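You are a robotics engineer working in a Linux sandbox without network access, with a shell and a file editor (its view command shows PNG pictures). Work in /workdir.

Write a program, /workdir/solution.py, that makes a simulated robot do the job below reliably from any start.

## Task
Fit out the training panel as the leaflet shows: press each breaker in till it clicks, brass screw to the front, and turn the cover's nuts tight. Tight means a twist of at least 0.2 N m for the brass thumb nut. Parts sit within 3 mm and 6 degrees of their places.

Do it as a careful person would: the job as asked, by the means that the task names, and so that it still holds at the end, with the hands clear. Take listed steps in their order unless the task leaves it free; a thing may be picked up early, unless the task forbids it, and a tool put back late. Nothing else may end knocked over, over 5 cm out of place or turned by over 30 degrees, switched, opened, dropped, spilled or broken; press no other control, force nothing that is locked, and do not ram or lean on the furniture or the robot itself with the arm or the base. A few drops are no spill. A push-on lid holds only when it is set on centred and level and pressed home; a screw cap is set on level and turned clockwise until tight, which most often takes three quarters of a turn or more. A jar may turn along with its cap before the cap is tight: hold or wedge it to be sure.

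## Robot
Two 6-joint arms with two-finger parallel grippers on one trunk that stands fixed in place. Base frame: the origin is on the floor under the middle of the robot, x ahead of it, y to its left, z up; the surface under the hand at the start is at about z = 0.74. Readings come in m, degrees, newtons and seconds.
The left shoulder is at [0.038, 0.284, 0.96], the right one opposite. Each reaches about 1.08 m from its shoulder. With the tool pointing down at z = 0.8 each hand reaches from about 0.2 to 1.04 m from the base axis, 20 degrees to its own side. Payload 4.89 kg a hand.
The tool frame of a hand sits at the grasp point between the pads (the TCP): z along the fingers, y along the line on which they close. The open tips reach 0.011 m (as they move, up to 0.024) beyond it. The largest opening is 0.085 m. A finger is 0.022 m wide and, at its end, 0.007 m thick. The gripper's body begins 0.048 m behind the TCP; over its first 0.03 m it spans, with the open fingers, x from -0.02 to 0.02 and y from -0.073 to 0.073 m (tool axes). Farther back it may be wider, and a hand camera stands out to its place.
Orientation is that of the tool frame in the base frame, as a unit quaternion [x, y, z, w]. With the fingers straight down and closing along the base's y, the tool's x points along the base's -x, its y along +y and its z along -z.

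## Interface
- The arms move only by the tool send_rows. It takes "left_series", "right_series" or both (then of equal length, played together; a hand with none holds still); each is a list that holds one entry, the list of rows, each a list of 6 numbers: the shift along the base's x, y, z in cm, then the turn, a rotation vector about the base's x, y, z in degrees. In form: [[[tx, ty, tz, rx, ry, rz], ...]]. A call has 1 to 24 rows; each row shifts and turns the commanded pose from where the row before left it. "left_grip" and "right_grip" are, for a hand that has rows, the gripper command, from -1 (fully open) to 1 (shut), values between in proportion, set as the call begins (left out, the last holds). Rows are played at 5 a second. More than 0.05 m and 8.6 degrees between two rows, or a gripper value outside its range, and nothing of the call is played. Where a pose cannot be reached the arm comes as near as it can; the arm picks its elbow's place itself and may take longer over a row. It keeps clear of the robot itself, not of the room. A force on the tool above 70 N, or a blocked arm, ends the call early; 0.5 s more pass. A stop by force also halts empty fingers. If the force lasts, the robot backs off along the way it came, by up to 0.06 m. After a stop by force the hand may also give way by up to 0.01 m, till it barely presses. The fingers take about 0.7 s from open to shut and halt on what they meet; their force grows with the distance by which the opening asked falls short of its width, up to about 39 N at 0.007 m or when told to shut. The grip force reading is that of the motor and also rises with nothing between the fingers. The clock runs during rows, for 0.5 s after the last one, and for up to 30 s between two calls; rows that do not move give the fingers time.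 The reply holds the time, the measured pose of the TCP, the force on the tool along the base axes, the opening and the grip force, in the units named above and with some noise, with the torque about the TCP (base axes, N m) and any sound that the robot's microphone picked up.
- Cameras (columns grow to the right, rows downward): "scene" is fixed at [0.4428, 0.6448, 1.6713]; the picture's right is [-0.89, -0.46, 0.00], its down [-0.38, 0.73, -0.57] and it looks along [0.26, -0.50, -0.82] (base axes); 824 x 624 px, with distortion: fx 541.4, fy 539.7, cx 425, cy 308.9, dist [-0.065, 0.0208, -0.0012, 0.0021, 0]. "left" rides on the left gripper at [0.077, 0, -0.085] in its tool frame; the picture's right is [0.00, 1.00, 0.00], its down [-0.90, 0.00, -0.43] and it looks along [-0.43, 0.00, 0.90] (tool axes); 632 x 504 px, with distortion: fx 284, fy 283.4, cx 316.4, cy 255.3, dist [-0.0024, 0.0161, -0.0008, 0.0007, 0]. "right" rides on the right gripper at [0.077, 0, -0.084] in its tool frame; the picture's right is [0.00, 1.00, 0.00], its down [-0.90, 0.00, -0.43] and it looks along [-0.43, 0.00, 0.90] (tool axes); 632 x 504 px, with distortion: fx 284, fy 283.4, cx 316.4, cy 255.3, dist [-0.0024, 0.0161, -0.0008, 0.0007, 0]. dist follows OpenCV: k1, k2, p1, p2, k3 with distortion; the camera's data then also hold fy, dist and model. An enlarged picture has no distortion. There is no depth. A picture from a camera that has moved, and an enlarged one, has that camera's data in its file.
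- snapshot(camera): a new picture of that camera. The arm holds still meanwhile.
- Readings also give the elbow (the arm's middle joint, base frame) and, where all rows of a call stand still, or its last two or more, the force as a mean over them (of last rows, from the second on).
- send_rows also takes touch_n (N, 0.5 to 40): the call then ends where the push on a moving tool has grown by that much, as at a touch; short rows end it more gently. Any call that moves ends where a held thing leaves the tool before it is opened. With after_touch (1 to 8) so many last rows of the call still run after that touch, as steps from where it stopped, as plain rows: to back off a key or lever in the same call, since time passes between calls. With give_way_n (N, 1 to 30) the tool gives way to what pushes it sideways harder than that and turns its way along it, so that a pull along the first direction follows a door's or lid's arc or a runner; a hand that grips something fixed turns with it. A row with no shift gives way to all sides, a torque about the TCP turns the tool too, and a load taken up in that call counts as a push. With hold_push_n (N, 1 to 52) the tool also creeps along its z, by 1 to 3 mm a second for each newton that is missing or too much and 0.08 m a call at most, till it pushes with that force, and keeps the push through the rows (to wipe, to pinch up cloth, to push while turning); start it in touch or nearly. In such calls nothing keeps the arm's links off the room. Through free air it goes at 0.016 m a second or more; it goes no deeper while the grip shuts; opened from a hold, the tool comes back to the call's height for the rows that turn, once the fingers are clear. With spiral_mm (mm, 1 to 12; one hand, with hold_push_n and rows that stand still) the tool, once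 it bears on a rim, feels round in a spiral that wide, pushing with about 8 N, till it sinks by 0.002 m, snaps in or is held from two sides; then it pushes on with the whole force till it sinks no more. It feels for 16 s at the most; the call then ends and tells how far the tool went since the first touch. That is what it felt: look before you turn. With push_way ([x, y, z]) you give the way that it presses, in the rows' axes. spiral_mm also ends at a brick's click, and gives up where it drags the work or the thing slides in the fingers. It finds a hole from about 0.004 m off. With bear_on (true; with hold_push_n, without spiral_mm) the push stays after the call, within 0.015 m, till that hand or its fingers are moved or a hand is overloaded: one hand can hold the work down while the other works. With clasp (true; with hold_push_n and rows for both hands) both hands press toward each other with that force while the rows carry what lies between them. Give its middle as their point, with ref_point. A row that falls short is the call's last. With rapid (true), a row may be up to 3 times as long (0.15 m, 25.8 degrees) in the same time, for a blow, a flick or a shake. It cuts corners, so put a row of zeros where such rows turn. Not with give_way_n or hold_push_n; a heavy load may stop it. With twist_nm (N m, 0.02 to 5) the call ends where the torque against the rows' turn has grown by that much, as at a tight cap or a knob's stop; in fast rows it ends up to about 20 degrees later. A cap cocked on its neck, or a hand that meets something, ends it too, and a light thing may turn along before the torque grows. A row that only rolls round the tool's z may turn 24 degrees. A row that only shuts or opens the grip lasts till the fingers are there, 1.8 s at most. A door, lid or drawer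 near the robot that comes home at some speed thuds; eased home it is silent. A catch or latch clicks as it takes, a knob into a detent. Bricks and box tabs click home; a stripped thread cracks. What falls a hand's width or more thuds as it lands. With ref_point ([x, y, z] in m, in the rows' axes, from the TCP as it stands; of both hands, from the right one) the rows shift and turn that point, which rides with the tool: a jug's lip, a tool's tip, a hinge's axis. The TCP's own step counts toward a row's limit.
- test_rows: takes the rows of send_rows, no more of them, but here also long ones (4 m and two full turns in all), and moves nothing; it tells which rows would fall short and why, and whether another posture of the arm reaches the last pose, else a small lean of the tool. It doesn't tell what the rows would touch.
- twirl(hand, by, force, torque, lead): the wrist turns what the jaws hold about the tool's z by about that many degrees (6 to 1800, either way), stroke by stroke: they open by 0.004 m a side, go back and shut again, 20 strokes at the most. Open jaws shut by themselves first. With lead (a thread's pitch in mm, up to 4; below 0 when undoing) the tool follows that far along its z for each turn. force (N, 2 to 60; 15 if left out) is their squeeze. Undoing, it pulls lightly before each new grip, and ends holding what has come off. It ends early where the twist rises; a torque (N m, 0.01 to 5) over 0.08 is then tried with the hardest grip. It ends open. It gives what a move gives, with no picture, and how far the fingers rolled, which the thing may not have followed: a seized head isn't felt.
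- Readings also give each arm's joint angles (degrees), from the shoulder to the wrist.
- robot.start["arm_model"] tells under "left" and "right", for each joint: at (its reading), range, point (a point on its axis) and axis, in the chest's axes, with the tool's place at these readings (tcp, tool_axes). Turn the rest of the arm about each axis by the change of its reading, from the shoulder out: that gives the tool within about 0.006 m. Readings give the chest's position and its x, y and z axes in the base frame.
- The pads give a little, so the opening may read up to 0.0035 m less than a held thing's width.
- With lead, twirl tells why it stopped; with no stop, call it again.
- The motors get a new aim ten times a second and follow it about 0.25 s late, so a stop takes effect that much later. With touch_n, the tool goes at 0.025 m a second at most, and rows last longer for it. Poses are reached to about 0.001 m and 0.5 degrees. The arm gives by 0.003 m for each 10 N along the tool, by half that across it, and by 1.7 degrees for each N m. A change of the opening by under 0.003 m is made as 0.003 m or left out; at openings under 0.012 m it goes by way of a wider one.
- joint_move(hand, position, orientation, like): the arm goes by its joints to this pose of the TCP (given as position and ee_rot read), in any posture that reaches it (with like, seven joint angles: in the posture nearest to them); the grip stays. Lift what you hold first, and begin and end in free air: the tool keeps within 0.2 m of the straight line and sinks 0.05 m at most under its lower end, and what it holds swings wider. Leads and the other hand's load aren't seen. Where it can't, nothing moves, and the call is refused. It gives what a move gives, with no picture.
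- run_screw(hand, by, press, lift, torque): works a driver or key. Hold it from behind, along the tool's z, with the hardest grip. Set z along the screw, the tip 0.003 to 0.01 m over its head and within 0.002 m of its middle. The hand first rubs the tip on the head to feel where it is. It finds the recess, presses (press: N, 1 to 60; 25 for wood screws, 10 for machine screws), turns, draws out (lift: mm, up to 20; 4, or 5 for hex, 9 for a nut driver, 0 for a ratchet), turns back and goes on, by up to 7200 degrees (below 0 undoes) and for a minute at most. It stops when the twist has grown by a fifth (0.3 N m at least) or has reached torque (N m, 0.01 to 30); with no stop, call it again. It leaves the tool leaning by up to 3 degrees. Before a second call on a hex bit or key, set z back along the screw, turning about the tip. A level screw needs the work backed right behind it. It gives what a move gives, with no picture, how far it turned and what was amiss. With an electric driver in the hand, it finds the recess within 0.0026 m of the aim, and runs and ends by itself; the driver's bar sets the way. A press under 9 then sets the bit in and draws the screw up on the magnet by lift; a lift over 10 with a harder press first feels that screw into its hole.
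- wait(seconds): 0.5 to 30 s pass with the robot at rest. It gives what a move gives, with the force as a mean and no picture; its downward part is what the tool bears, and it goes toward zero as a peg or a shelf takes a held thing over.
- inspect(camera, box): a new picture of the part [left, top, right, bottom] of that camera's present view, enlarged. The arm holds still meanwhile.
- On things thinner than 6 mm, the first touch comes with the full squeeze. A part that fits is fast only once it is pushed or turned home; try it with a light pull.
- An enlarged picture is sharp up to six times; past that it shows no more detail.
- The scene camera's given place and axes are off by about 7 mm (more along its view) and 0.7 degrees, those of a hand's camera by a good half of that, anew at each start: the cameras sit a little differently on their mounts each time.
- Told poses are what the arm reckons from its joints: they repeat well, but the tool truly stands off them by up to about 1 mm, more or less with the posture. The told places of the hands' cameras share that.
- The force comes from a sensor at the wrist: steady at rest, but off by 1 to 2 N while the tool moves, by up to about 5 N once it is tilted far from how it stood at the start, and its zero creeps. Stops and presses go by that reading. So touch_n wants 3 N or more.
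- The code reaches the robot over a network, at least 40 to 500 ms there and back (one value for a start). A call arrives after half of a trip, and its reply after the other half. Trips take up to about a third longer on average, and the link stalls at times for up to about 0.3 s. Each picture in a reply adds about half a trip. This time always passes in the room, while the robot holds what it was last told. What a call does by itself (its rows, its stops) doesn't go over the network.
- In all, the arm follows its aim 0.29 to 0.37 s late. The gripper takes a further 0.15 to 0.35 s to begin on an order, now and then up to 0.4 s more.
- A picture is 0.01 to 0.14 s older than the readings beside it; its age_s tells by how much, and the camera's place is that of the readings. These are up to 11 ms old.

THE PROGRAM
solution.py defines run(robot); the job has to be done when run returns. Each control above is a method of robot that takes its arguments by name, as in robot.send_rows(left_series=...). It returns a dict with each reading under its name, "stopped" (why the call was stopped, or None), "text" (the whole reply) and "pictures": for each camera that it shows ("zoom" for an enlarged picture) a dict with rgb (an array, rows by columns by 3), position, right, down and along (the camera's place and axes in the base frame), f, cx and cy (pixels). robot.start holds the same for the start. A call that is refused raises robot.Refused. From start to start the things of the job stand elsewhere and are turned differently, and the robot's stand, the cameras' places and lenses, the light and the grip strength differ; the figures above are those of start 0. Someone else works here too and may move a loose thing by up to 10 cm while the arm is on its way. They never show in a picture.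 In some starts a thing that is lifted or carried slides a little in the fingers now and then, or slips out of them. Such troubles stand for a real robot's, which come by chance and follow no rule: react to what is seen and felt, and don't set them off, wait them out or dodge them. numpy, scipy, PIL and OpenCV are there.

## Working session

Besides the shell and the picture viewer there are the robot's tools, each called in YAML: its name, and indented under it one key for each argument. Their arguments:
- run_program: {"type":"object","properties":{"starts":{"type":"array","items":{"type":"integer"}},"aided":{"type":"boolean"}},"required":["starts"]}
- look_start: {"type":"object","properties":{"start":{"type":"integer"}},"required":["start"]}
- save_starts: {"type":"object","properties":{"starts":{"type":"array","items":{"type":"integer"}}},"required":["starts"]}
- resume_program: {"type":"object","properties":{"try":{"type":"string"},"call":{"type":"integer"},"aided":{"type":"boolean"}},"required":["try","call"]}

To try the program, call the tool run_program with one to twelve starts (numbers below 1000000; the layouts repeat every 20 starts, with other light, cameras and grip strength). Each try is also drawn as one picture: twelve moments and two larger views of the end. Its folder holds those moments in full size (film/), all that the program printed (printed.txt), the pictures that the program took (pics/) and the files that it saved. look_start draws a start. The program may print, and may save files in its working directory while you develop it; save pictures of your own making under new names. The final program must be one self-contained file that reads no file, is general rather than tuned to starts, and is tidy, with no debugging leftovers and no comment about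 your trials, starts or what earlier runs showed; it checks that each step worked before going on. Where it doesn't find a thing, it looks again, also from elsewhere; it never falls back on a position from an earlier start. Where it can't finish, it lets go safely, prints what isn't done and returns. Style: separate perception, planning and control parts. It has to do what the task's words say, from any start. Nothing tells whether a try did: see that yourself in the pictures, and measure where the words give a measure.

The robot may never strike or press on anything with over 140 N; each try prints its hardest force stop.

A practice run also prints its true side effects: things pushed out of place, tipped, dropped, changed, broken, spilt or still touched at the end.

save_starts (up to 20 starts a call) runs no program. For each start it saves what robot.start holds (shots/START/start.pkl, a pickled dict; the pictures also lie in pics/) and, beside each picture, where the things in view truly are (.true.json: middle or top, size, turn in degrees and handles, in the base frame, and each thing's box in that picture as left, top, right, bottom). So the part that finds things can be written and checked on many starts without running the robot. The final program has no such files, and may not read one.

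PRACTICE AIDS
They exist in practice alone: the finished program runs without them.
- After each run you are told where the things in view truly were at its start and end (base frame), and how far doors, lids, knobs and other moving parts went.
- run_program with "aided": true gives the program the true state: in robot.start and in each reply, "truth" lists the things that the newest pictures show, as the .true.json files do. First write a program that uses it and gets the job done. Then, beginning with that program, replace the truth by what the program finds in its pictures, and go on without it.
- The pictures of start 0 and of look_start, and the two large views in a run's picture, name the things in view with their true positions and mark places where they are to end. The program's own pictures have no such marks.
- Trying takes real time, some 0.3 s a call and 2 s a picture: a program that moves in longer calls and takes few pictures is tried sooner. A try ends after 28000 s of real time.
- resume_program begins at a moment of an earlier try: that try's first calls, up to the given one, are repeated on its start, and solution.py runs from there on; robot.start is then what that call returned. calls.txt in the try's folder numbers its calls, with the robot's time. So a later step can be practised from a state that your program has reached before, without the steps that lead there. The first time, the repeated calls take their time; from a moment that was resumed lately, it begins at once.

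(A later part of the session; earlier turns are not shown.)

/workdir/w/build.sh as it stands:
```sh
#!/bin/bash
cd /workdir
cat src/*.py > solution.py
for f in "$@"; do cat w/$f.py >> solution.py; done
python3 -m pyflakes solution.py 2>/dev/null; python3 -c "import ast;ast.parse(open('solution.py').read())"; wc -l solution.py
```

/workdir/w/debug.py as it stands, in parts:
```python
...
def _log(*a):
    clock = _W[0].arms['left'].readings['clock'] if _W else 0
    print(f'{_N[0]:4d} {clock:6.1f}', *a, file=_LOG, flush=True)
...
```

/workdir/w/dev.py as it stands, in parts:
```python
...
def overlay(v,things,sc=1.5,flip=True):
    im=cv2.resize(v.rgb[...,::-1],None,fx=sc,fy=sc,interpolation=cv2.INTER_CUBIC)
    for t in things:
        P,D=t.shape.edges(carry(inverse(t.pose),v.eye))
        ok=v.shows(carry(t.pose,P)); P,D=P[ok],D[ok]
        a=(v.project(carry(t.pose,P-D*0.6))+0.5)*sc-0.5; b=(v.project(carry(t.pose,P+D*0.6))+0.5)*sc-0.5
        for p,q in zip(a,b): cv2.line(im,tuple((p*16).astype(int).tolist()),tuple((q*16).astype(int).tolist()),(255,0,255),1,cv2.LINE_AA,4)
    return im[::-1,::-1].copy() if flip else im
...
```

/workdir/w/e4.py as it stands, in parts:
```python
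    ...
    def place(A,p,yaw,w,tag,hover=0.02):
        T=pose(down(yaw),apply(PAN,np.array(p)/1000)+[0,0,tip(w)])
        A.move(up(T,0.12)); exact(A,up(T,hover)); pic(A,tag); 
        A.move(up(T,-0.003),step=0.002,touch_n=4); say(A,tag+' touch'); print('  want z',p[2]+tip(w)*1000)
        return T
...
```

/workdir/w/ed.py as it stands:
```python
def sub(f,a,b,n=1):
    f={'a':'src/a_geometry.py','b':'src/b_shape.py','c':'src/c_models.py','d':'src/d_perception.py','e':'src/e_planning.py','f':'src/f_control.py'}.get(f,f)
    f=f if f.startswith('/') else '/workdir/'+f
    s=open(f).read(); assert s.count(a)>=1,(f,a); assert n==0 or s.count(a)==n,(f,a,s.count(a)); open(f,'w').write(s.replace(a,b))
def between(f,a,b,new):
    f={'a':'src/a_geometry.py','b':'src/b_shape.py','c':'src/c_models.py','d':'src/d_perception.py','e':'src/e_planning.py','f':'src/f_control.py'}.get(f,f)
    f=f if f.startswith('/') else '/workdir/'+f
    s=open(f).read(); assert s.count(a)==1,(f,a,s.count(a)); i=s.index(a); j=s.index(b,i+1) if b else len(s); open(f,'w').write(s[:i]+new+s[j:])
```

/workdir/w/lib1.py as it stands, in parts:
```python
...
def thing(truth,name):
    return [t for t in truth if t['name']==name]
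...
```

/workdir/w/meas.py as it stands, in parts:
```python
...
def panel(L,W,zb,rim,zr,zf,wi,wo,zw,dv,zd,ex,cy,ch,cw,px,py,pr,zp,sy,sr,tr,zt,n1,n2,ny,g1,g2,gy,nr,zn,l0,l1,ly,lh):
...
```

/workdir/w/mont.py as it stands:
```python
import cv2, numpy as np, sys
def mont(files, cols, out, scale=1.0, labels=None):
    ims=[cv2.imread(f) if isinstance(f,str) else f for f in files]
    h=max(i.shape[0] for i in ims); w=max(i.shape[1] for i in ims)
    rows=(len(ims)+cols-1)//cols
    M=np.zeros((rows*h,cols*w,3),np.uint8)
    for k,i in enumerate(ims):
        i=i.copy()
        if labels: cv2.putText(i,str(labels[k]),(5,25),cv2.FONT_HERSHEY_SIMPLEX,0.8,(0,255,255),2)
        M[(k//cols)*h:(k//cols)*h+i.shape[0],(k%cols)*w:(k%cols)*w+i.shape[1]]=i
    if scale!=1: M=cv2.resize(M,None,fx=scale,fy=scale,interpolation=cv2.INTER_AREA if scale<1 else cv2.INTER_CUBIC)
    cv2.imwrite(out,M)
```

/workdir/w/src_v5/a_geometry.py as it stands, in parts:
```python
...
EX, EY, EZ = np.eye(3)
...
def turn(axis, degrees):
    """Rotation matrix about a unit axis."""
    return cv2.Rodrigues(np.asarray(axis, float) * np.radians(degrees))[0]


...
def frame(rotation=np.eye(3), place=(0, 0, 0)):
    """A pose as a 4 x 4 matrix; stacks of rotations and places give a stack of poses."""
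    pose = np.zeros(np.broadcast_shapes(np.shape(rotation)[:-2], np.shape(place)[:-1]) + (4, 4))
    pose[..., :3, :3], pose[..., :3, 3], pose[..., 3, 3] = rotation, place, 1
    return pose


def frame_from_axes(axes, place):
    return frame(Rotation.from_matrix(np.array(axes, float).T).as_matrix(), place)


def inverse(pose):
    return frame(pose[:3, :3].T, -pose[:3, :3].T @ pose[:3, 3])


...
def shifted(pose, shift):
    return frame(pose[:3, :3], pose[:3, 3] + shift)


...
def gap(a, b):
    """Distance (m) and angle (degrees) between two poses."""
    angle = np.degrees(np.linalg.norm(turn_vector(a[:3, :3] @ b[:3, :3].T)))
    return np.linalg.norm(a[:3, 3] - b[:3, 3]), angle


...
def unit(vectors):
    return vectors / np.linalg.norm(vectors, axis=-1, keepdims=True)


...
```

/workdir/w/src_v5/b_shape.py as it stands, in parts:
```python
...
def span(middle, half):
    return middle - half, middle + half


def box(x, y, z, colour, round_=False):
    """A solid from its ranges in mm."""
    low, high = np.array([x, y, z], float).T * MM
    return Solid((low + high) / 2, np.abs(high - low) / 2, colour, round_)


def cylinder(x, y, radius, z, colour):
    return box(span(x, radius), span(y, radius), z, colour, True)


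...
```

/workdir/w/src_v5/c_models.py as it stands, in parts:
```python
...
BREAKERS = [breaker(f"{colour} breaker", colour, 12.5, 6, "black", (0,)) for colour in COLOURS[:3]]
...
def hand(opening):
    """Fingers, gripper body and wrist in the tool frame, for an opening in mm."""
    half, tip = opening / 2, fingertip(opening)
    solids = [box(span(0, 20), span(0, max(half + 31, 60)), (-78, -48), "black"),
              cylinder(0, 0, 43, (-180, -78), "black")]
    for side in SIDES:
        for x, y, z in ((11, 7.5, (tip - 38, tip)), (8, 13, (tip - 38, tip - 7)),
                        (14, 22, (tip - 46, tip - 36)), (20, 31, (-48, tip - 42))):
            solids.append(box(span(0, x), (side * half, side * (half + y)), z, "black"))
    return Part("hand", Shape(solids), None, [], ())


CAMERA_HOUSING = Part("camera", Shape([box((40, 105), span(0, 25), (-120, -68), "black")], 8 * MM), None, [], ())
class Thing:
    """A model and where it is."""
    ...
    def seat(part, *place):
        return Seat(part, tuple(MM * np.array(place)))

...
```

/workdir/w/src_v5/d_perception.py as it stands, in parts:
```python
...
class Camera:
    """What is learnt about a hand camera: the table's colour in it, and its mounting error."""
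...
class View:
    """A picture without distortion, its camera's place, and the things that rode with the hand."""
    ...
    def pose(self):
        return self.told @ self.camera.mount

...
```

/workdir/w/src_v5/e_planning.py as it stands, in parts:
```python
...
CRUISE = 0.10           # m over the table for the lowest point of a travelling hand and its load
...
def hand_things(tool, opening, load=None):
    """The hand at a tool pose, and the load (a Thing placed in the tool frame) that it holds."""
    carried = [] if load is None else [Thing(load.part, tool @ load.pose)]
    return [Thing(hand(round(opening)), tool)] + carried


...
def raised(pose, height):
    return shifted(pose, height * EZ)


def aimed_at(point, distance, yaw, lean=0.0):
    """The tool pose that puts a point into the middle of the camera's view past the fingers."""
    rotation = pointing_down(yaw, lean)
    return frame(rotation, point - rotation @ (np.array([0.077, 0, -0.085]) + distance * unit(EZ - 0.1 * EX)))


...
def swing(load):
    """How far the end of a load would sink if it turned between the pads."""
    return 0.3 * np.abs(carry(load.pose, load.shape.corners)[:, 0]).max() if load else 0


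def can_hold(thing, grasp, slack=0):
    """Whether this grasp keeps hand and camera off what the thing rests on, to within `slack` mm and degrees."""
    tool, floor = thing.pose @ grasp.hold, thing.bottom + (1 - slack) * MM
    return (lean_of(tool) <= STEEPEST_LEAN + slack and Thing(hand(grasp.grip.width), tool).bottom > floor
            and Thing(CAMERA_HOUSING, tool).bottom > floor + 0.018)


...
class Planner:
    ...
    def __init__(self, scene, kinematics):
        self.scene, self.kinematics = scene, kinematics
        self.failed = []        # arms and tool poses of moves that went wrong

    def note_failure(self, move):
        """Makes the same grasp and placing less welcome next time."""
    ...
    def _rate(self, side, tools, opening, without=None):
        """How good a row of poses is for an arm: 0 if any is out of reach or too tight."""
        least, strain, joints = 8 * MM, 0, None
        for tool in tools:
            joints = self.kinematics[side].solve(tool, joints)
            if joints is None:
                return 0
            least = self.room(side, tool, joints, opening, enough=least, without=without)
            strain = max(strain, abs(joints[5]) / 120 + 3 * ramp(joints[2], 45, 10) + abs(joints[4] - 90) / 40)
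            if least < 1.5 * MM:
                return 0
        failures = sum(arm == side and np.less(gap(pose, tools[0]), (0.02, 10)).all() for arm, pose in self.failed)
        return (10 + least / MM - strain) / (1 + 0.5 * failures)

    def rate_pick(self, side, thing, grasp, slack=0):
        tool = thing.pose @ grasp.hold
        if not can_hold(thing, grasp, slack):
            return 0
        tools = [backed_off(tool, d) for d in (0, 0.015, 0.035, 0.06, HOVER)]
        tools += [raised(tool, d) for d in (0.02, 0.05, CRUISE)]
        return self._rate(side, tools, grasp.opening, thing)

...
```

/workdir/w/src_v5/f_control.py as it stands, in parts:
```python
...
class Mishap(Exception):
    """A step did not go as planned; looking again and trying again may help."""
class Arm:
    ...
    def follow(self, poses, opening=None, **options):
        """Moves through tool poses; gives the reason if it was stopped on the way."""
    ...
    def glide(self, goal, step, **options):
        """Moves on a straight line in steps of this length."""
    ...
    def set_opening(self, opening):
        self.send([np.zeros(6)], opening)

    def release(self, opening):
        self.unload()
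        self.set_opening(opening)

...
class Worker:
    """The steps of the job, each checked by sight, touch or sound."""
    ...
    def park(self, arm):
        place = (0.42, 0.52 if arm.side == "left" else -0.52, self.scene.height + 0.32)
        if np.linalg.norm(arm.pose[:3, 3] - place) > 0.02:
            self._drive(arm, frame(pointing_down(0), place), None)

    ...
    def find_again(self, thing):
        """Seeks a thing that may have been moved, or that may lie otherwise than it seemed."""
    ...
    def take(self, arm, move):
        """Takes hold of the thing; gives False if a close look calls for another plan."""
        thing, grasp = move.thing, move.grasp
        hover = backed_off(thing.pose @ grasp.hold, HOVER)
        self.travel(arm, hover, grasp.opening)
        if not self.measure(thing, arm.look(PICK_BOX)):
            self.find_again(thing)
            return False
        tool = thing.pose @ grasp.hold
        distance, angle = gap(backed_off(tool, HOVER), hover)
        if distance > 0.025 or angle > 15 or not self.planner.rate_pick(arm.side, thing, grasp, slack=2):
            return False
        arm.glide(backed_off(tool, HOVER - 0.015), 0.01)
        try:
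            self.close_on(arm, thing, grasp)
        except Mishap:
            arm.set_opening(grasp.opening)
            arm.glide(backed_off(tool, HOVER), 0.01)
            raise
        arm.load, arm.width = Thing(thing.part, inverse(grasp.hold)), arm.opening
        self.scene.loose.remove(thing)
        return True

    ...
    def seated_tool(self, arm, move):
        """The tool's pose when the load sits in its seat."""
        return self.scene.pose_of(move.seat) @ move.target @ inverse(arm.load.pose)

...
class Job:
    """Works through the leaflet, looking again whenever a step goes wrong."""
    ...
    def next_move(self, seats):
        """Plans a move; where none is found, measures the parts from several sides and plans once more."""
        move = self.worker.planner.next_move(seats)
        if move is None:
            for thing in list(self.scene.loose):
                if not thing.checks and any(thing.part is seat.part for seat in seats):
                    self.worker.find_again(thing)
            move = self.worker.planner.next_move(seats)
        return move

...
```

run_program:
  starts: [0]

```text
start 0: the program ran to its end; ended at 27 s after 18 calls; force stops 0; side effects: none; picture: runs/016_start0/film.png
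truly, at the start (base frame, m): training panel middle [0.78, 0.126, 0.776], turned 38.0 degrees; neutral bar middle [0.75, 0.382, 0.762], turned 0.0 degrees; ground bar middle [0.75, 0.338, 0.762], turned 0.0 degrees; panel cover middle [0.825, 0.494, 0.774], turned 0.0 degrees; main breaker middle [0.848, -0.149, 0.783], turned -89.0 degrees; twenty amp breaker middle [0.729, -0.188, 0.783], turned -89.0 degrees; fifteen amp breaker middle [0.851, -0.283, 0.783], turned -89.0 degrees; ground fault breaker middle [0.834, -0.355, 0.761], turned -134.0 degrees; fifteen amp breaker middle [0.85, -0.227, 0.783], turned -89.0 degrees; twenty amp breaker middle [0.731, -0.292, 0.783], turned -89.0 degrees; twenty amp breaker middle [0.749, -0.135, 0.761], turned -81.0 degrees; ground fault breaker middle [0.73, -0.24, 0.783], turned -89.0 degrees; fifteen amp breaker middle [0.733, -0.344, 0.783], turned -89.0 degrees; brass thumb nut middle [0.864, 0.345, 0.759], turned 11.0 degrees; brass thumb nut middle [0.93, 0.36, 0.759], turned -90.0 degrees; breaker board middle [0.792, -0.238, 0.744], turned -89.0 degrees
truly, at the end (base frame, m): training panel middle [0.78, 0.126, 0.776], turned 38.0 degrees; neutral bar middle [0.75, 0.382, 0.762], turned 0.0 degrees; ground bar middle [0.75, 0.338, 0.762], turned 0.0 degrees; panel cover middle [0.825, 0.494, 0.774], turned 0.0 degrees; main breaker middle [0.848, -0.149, 0.783], turned -89.0 degrees; twenty amp breaker middle [0.729, -0.188, 0.783], turned -89.0 degrees; fifteen amp breaker middle [0.851, -0.283, 0.783], turned -89.0 degrees; ground fault breaker middle [0.834, -0.355, 0.761], turned -134.0 degrees; fifteen amp breaker middle [0.85, -0.227, 0.783], turned -89.0 degrees; twenty amp breaker middle [0.731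, -0.292, 0.783], turned -89.0 degrees; twenty amp breaker middle [0.749, -0.135, 0.761], turned -81.0 degrees; ground fault breaker middle [0.73, -0.24, 0.783], turned -89.0 degrees; fifteen amp breaker middle [0.733, -0.344, 0.783], turned -89.0 degrees; brass thumb nut middle [0.864, 0.345, 0.759], turned 11.0 degrees; brass thumb nut middle [0.93, 0.36, 0.759], turned -90.0 degrees; panel leaflet middle [1.084, 0.08, 0.873], turned -91.0 degrees
0 ok
1 ok
2 ok
3 ok
4 ok
5 ok
6 ok
7 ok
```

```bash
cd /workdir/w; cat > t41.py <<'EOF'
from dev import *
O=pickle.load(open('../runs/016_start0/hand.pkl','rb')); ims=[]
for z,tool,op in [O[k] for k in (0,1,2,3,4,7)]:
    c=Camera(); v=View(z,c,tool,[]); v.told=frame_from_axes([z[a] for a in ('right','down','along')],z['position'])
    v.rgb=np.uint8(255*(v.rgb/255)**0.55)
    im=overlay(v,hand_things(tool,op)+[Thing(CAMERA_HOUSING,tool)],1,False)
    print((inverse(tool)[:3,:3]@unit(v.eye-tool[:3,3])), im.shape)
    ims.append(cv2.resize(im,(660,500)))
cv2.imwrite('o.png',np.vstack([np.hstack(ims[k:k+3]) for k in range(0,len(ims),3)]))
EOF
python3 t41.py
```

```text
[-0.757 -0.549 -0.355] (626, 824, 3)
[-0.928  0.139 -0.346] (626, 824, 3)
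[-0.55   0.76  -0.346] (626, 824, 3)
[ 0.147  0.926 -0.348] (626, 824, 3)
[ 0.76   0.548 -0.35 ] (626, 824, 3)
[-0.926  0.14  -0.35 ] (626, 824, 3)
```

View /workdir/w/o.png

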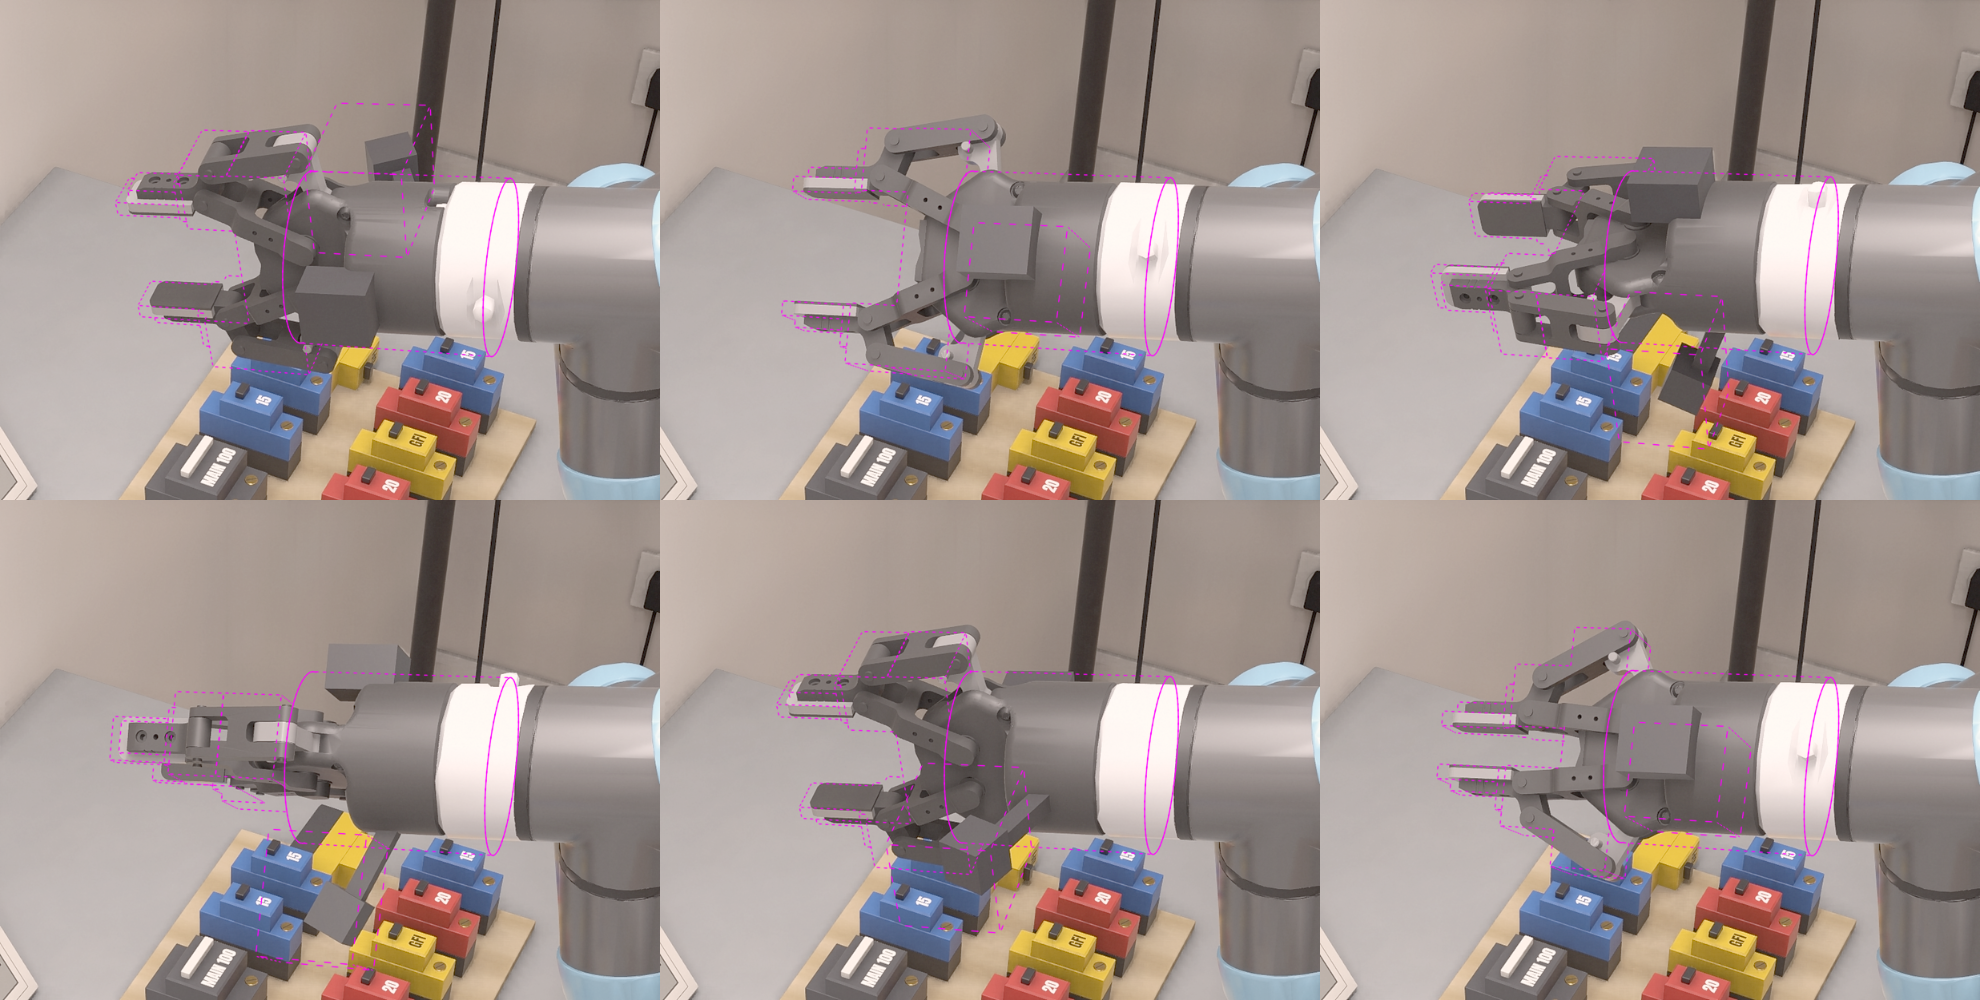

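```bash
cd /workdir/w; python3 - <<'EOF'
from ed import *
sub('c','''    solids = [box(span(0, 20), span(0, max(half + 31, 60)), (-78, -48), "black"),
              cylinder(0, 0, 43, (-180, -78), "black")]
''','''    solids = [box(span(0, 20), span(0, max(half + 33, 58)), (-65, -48), "black"),
              box(span(0, 20), span(0, 73), (-95, -65), "black"),
              box((-60, -20), span(0, 19), (-122, -80), "black"),
              cylinder(0, 0, 43, (-180, -95), "black")]
''')
EOF
sed -i 's/    v.rgb=np.uint8/    v.centre=v.centre+(9,2); v.rgb=np.uint8/' t41.py; python3 t41.py; cd ..; for s in 43 47 52 53 57; do echo == $s; grep -E "MISHAP|anyhow|relay" runs/014_start$s/log.txt | sed 's/array//g' | cut -c1-200; done
```

```text
[-0.757 -0.549 -0.355] (626, 824, 3)
[-0.928  0.139 -0.346] (626, 824, 3)
[-0.55   0.76  -0.346] (626, 824, 3)
[ 0.147  0.926 -0.348] (626, 824, 3)
[ 0.76   0.548 -0.35 ] (626, 824, 3)
[-0.926  0.14  -0.35 ] (626, 824, 3)
== 43
  56  178.9 MISHAP ('the neutral bar slipped from the grip',)
  82  227.0 anyhow neutral bar 16s [597.1 327.4 740.2] [31, 32, 33, 34] (0.75, ([596.3, 331.9, 761.5]), 'panel', ([-262.1,  -27.9,   21.3]), 'tilt', 0)
 119  342.2 MOVE ('left', 'main breaker', ([ 690.8, -199.3,  774.3]), 'tilt', 90, 'grip', 42, 'lean', 30, 'relay', ([460. ,   0. , 740.2]))
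 203  546.3 anyhow yellow breaker 18s [ 579.5 -313.4  740.2] [59, 60, 61, 62] (0.77, ([ 579.4, -313.5,  783. ]), 'panel', ([383.3, -46.5,  42.4]), 'tilt', 0)
 306  812.2 MOVE ('right', 'yellow breaker', ([ 708.7, -398.1,  757.1]), 'tilt', 90, 'grip', 42, 'lean', 45, 'relay', ([ 460. , -120. ,  740.2]))
== 47
 240  605.0 MISHAP ('the blue breaker slipped from the grip',)
 268  658.4 anyhow blue breaker 14s [ 765.3 -184.   740.6] [71, 72, 73, 74] (0.44, ([ 817.2, -296.1,  764.6]), 'panel', ([ 160.1, -289.6,   24.7]), 'tilt', 73)
 276  704.4 anyhow blue breaker 13s [ 802.6 -298.3  740.6] [75, 76, 77, 78] (0.85, ([ 816.7, -293.1,  760.7]), 'panel', ([ 159.8, -286.6,   20.7]), 'tilt', 90)
 276  704.4 MOVE ('right', 'blue breaker', ([ 816.7, -293.1,  760.7]), 'tilt', 90, 'grip', 42, 'lean', 45, 'relay', ([ 900. , -400. ,  740.6]))
== 52
 113  308.5 MISHAP ('the red breaker slipped from the grip',)
 139  355.8 anyhow red breaker 17s [ 582.7 -308.6  740.9] [43, 44, 45, 46] (0.81, ([ 583.6, -309.6,  783.1]), 'panel', ([-371. ,  -11.3,   42. ]), 'tilt', 0)
 147  401.5 anyhow blue breaker 18s [ 569.6 -360.5  740.9] [47, 48, 49, 50] (0.79, ([ 583.2, -359.9,  783. ]), 'panel', ([-421.1,  -16.4,   41.9]), 'tilt', 0)
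 339  887.9 MISHAP ('the thumb nut slipped from the grip',)
 365  933.7 anyhow thumb nut 17s [703.7 314.7 740.9] [97, 98, 99, 100] (0.89, ([683.9, 353.2, 760.3]), 'panel', ([299.6, -38.7,  19.1]), 'tilt', 180)
 372  968.1 MISHAP ('the thumb nut slipped from the grip',)
 398 1013.4 anyhow thumb nut 17s [773.1 321.1 740.9] [110, 111, 112, 113] (0.9, ([773.4, 321.4, 759.9]), 'panel', ([ 277.8, -131.1,   18.8]), 'tilt', 0)
 418 1236.5 MOVE ('left', 'thumb nut', ([684.4, 354. , 757.8]), 'tilt', 180, 'grip', 26, 'lean', 30, 'relay', ([760. , 230.5, 753.7]))
 432 1272.6 MOVE ('right', 'thumb nut', ([760.4, 219.5, 751.6]), 'tilt', 90, 'grip', 26, 'lean', 30, 'relay', ([760. ,  40. , 740.9]))
== 53
  57  174.1 anyhow blue breaker 16s [ 653.4 -402.4  740.5] [22, 23, 24, 25] (0.72, ([ 653.6, -402. ,  782.9]), 'panel', ([363.5,  63.7,  42.4]), 'tilt', 0)
 101  273.3 MISHAP ('the main breaker slipped from the grip',)
 127  313.9 anyhow main breaker 17s [ 652.8 -268.3  740.5] [43, 44, 45, 46] (0.75, ([ 651.5, -269.7,  782.7]), 'panel', ([231.9,  51.1,  41.6]), 'tilt', 0)
 135  357.4 anyhow blue breaker 18s [ 652.8 -402.3  740.5] [47, 48, 49, 50] (0.71, ([ 653.6, -345.9,  783.4]), 'panel', ([307.7,  58.9,  42.3]), 'tilt', 0)
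 183  473.9 MISHAP ('the blue breaker slipped from the grip',)
 209  514.1 anyhow blue breaker 15s [ 653.2 -345.   740.5] [68, 69, 70, 71] (0.73, ([ 654.2, -346.3,  783.4]), 'panel', ([308. ,  60.4,  42.5]), 'tilt', 0)
 218  559.7 anyhow blue breaker 17s [545.5 636.9 740.5] [72, 73, 74, 75] (0.28, ([664.9, 729.6, 778.3]), 'panel', ([-765.7,   -9.8,   38.3]), 'tilt', 35)
 227  592.6 anyhow blue breaker 18s [ 653.2 -345.   740.5] [76, 77, 78, 79] (0.7, ([ 653.2, -402.1,  783.3]), 'panel', ([363.7,  63.7,  42.4]), 'tilt', 0)
 314  784.8 MISHAP ('the red breaker slipped from the grip',)
 340  828.4 anyhow red breaker 18s [ 533.2 -407.3  740.5] [105, 106, 107, 108] (0.79, ([ 534.5, -407.4,  783.4]), 'panel', ([378. , -55. ,  42.3]), 'tilt', 0)
 378  936.2 MOVE ('right', 'blue breaker', ([ 510.7, -481.2,  760.4]), 'tilt', 90, 'grip', 42, 'lean', 0, 'relay', ([ 366., -220.,  753.]))
 394  975.5 MOVE ('right', 'blue breaker', ([ 400.4, -220.5,  752.1]), 'tilt', 90, 'grip', 42, 'lean', 45, 'relay', ([ 440. , -160. ,  740.5]))
 399  984.4 MISHAP ('the right hand met something on its way',)
 428 1034.8 anyhow blue breaker 19s [ 399.2 -220.3  740.5] [128, 129, 130, 131] (0.75, ([ 451.9, -176.6,  752.4]), 'panel', ([ 154.4, -154.8,   11.6]), 'tilt', 90)
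 428 1034.8 MOVE ('left', 'blue breaker', ([ 451.9, -176.6,  752.4]), 'tilt', 90, 'grip', 42, 'lean', 0, 'relay', ([ 423. , -130.6,  753. ]))
 431 1074.0 MOVE ('left', 'blue breaker', ([ 451. , -176.5,  752.2]), 'tilt', 90, 'grip', 42, 'lean', 0, 'relay', ([ 423. , -130.6,  753. ]))
 445 1102.2 MOVE ('right', 'blue breaker', ([ 439.9, -159.9,  751.6]), 'tilt', 90, 'grip', 42, 'lean', 45, 'relay', ([ 440. , -140. ,  740.5]))
== 57
 191  451.6 anyhow red breaker 18s [ 636.  -368.8  740.8] [51, 52, 53, 54] (0.79, ([ 635.8, -368.8,  783. ]), 'panel', ([  59.5, -285.1,   42.1]), 'tilt', 0)
 199  483.9 MISHAP ('the red breaker slipped from the grip',)
 225  527.3 anyhow red breaker 16s [ 635.4 -369.5  740.8] [64, 65, 66, 67] (0.73, ([ 636. , -368.8,  783. ]), 'panel', ([  59.7, -285. ,   42.1]), 'tilt', 0)
 326  791.1 MISHAP ('the thumb nut slipped from the grip',)
 354  839.4 anyhow thumb nut 15s [718.9  43.3 740.8] [97, 98, 99, 100] (0.83, ([751.7, 127.4, 759.4]), 'panel', ([  5.9, 222.9,  18.8]), 'tilt', 0)
```

View /workdir/w/o.png

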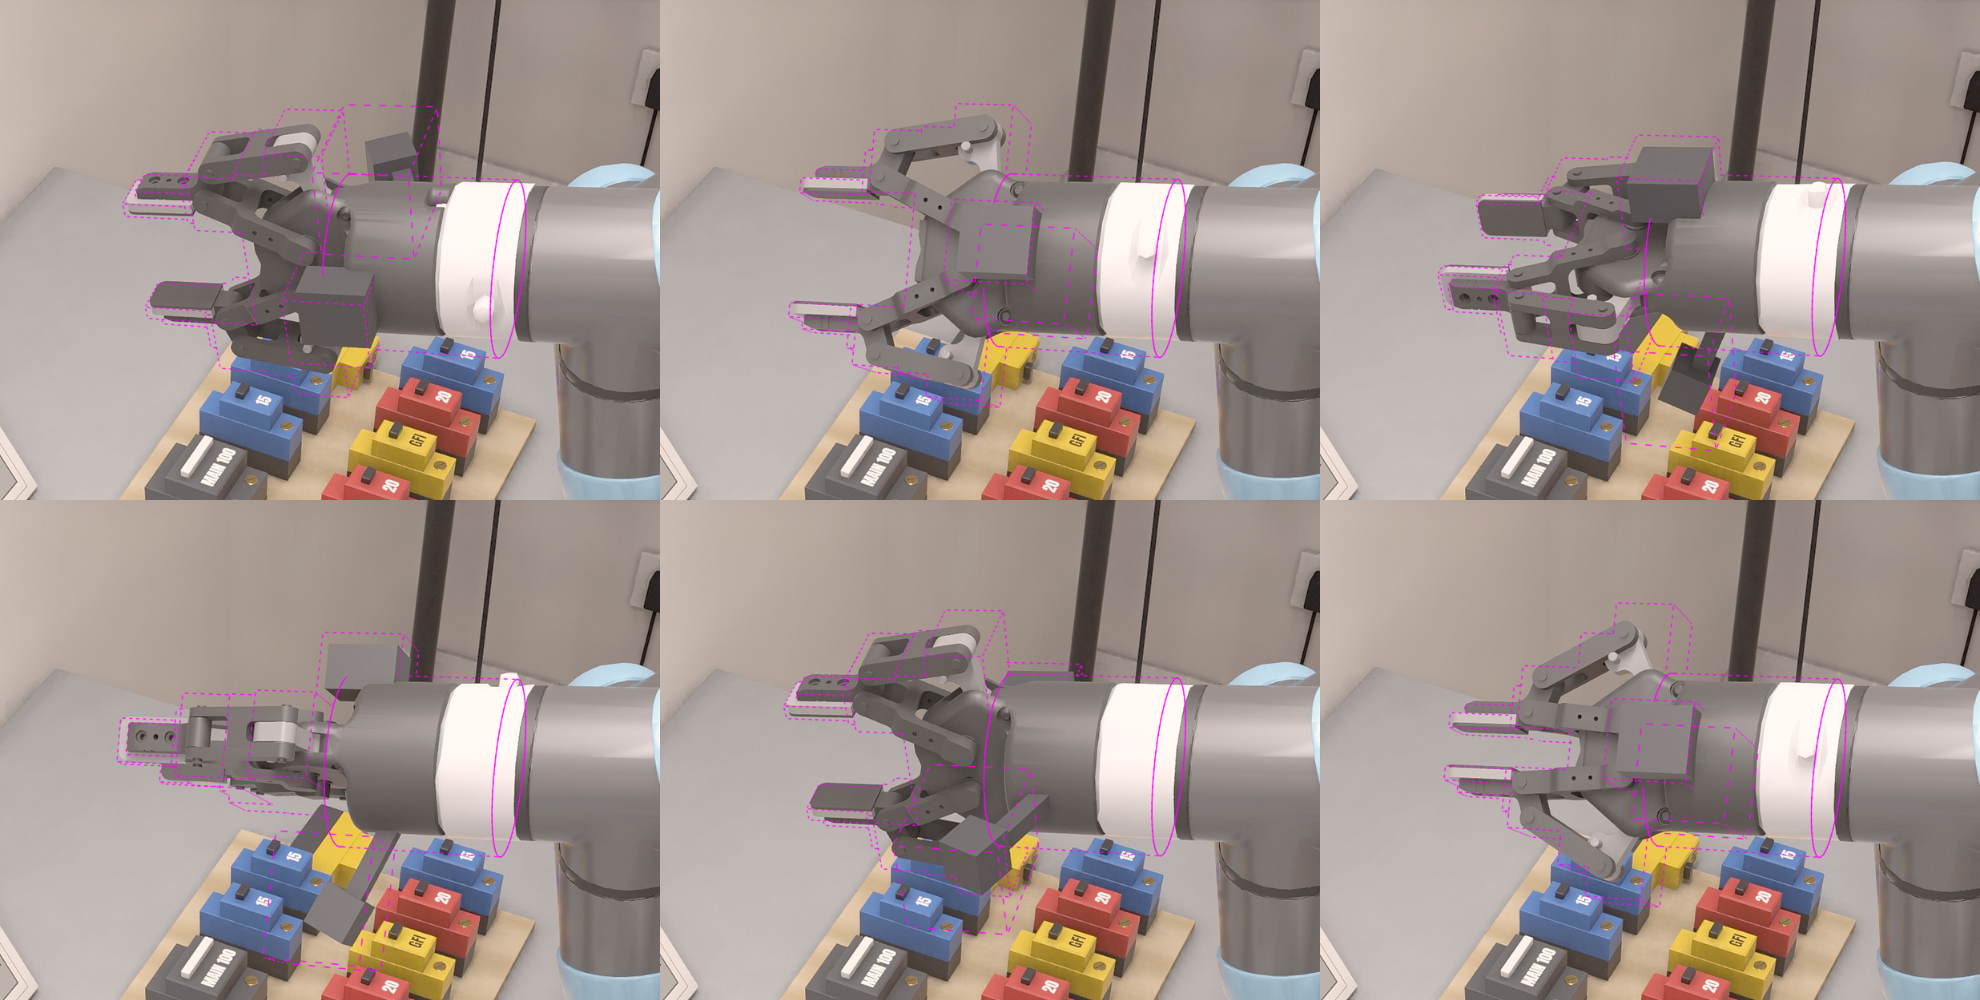

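```bash
cd /workdir; sed -i 's/box((-60, -20), span(0, 19), (-122, -80), "black")/box((-58, -20), span(0, 19), (-122, -80), "black")/' src/c_models.py; awk '$1>=386 && $1<=402' runs/014_start53/log.txt | sed 's/array//g'| cut -c1-200; awk '$1>=428 && $1<=434' runs/014_start53/log.txt | sed 's/array//g'| cut -c1-200
```

```text
 386  956.3     r send_ 8 {} at [463.9 -95.  133.4] F [ 0.7 -0.4 -1.8] w 42.0   
 387  961.8     r send_ 24 {} at [ 200.9 -177.8  152.9] F [ 0.8 -0.4 -1.7] w 42.0   
 388  962.8     r send_ 2 {} at [ 200.7 -177.9  135.1] F [ 1.  -0.4 -1. ] w 42.0   
 389  962.8   view 118
 389  962.8   held blue breaker support 0.84 share 0.96 moved [-0.7 -0.2  1. ] [-0.3  0.4  0.4]
 390  965.4     r send_ 3 {} at [ 199.9 -179.6  120.9] F [ 0.4 -0.5 -1.2] w 42.0   
 391  969.2     r send_ 16 {'touch_n': 7} at [ 199.3 -179.4   47.1] F [ 0.9 -0.1 -1.1] w 42.0   
 392  971.6     r send_ 13 {'touch_n': 5} at [ 199.6 -178.8   34.5] F [ 0.7 -0.5 -1.2] w 42.0  stopped in row 9 (right hand): the force on the tool changed by as much as was asked; the commanded pose 
 393  972.9     r send_ 1 {'right_grip': -0.34} at [ 199.6 -178.8   34.5] F [ 0.8 -0.4 -0.3] w 57.2   
 394  975.5     r send_ 10 {} at [ 199.  -180.2  119.1] F [ 0.7 -0.3 -0.3] w 57.2   
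 394  975.5 MOVE ('right', 'blue breaker', ([ 400.4, -220.5,  752.1]), 'tilt', 90, 'grip', 42, 'lean', 45, 'relay', ([ 440. , -160. ,  740.5]))
 395  978.8     r send_ 12 {'right_grip': -0.34} at [ 193.7 -105.8   88. ] F [-0.2 -0.6 -1.7] w 57.2   
 396  978.8   view 119
 396  978.8   locate blue breaker merit 0.74 share 1.00 moved [-0.1  0.3  0. ] [ 0.4 -2.3 -0. ]
 397  980.5     r send_ 3 {} at [ 195.1 -117.2   74.1] F [ 0.2 -0.7 -1.8] w 57.2   
 398  983.2     r send_ 11 {'touch_n': 7} at [ 197.8 -147.    45.2] F [ 0.6 -1.5 -0.1] w 57.2  stopped in row 11 (right hand): the force on the tool changed by as much as was asked; the commanded pose
 399  984.4     r send_ 3 {'touch_n': 7} at [ 197.4 -148.1   45.2] F [ 0.3 -0.9 -0.7] w 57.2  stopped in row 3 (right hand): the force on the tool changed by as much as was asked; the commanded pose n
 399  984.4 MISHAP ('the right hand met something on its way',)
 400  985.2     r send_ 1 {'right_grip': -0.34} at [ 197.4 -148.1   45.3] F [ 0.4 -0.8 -1.2] w 57.2   
 401  987.3     r send_ 7 {} at [ 194.4 -107.3   86.2] F [-0.1 -0.6 -2.3] w 57.2   
 402  990.1     r send_ 10 {'right_grip': -1.0} at [331.6 -63.1 349.8] F [ 0.4 -0.1 -0.1] w 85.2   
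 428 1034.8   view 131
 428 1034.8 anyhow blue breaker 19s [ 399.2 -220.3  740.5] [128, 129, 130, 131] (0.75, ([ 451.9, -176.6,  752.4]), 'panel', ([ 154.4, -154.8,   11.6]), 'tilt', 90)
 428 1034.8 detect cover 4.7s [(0.91, [625.0, 343.0, 774.0], 0, 0)]
 428 1034.8 detect thumb nut 6.9s [(0.89, [640.0, 218.0, 759.0], -5, 0), (0.88, [730.0, 209.0, 759.0], 6, 0)]
 428 1034.8 MOVE ('left', 'blue breaker', ([ 451.9, -176.6,  752.4]), 'tilt', 90, 'grip', 42, 'lean', 0, 'relay', ([ 423. , -130.6,  753. ]))
 429 1069.3     r send_ 19 {} at [ 499.8 -159.8  318.6] F [ 0.7  0.  -0.3] w 85.2   
 430 1074.0     l send_ 20 {'left_grip': -0.34} at [ 152.8 -130.1  117.9] F [ 0.5  1.3 -0.4] w 57.2   
 431 1074.0   view 132
 431 1074.0   locate blue breaker merit 0.70 share 1.00 moved [-0.9  0.1 -0.2] [-0.   0.1  0.1]
 431 1074.0 MOVE ('left', 'blue breaker', ([ 451. , -176.5,  752.2]), 'tilt', 90, 'grip', 42, 'lean', 0, 'relay', ([ 423. , -130.6,  753. ]))
 432 1076.6     l send_ 2 {'left_grip': -0.34} at [ 151.3 -130.1  119. ] F [ 0.9  0.4 -0.7] w 57.2   
 433 1076.6   view 133
 433 1076.6   locate blue breaker merit 0.79 share 1.00 moved [ 0.   0.1 -0.1] [ 0.6 -0.   0.1]
 434 1078.2     l send_ 3 {} at [ 151.9 -130.5  103.5] F [ 0.7  0.5 -0.3] w 57.2   
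```

```bash
cd /workdir/w; python3 - <<'EOF'
from ed import *
sub('e','''        self.failed = []        # arms and tool poses of moves that went wrong
''','''        self.failed = []        # arms and tool poses of moves that went wrong
        self.blocked = []       # tool poses at which the fingers did not get hold
''')
sub('e','''        failures = sum(arm == side and np.less(gap(pose, tools[0]), (0.02, 10)).all() for arm, pose in self.failed)
''','''        failures = sum(arm == side and is_near(pose, tools[0]) for arm, pose in self.failed)
''')
sub('e','''        if not can_hold(thing, grasp, slack):
            return 0
        tools = [backed_off''','''        if not can_hold(thing, grasp, slack) or sum(is_near(pose, tool) for pose in self.blocked) > 1:
            return 0
        tools = [backed_off''')
sub('e','''def aimed_at(''','''def is_near(a, b):
    return np.less(gap(a, b), (0.01, 10)).all()


def aimed_at(''')
sub('f','''        except Mishap:
            arm.set_opening(grasp.opening)
''','''        except Mishap:
            self.planner.blocked.append(tool)
            arm.set_opening(grasp.opening)
''')
sub('f','''                    self.worker.find_again(thing)
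            move =''','''                    self.worker.find_again(thing)
            self.worker.planner.blocked.clear()
            move =''')
EOF
cat > drops.py <<'EOF'


# ---------------- development: deliberate drops over the panel ----------------
Job.MOST_MISHAPS = 5
_rng = [None]; _dropped = {}
_lower = Worker.lower_into_seat
def _dlower(s, arm, move):
    _rng[0] = _rng[0] or np.random.default_rng(int(abs(s.scene.panel.pose[0, 3]) * 1e9))
    r = _rng[0]; key = move.seat.place
    if key not in _dropped:
        _dropped[key] = 1
        if r.random() < (0.33 if move.seat.part in BREAKERS else 0.5):
            high = CRUISE + swing(arm.load) - move.seat.place[2]
            goal = raised(s.seated_tool(arm, move), high)
            for other in s.arms.values():
                if other is not arm: s.park(other)
            route = s.planner.route(arm.side, arm.pose, goal, arm.opening, arm.load)
            if route:
                d = max(0, r.uniform(-0.015, 0.11))
                far = [p for p in route if np.linalg.norm((p - goal)[:2, 3]) > d]; near = route[len(far):][:1]
                a, b = ([arm.pose] + far)[-1], near[0]
                b = shifted(b, (d - np.linalg.norm((b - goal)[:2, 3])) * unit((a - b)[:3, 3] + 1e-9))
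                arm.follow(far + [b, b])
                if d: arm.glide(arm.pose @ frame(turn(EY, r.uniform(-6, 6)) @ turn(EX, r.uniform(-3, 3))), 0.01)
                _log('DROP', move.thing.part.name, round(d * 1000))
                arm.release(move.grasp.grip.width + 4)
                raise Mishap('dropped on purpose')
    return _lower(s, arm, move)
Worker.lower_into_seat = _dlower
EOF
cd ..; w/build.sh debug drops
```

```text
2025 solution.py
```

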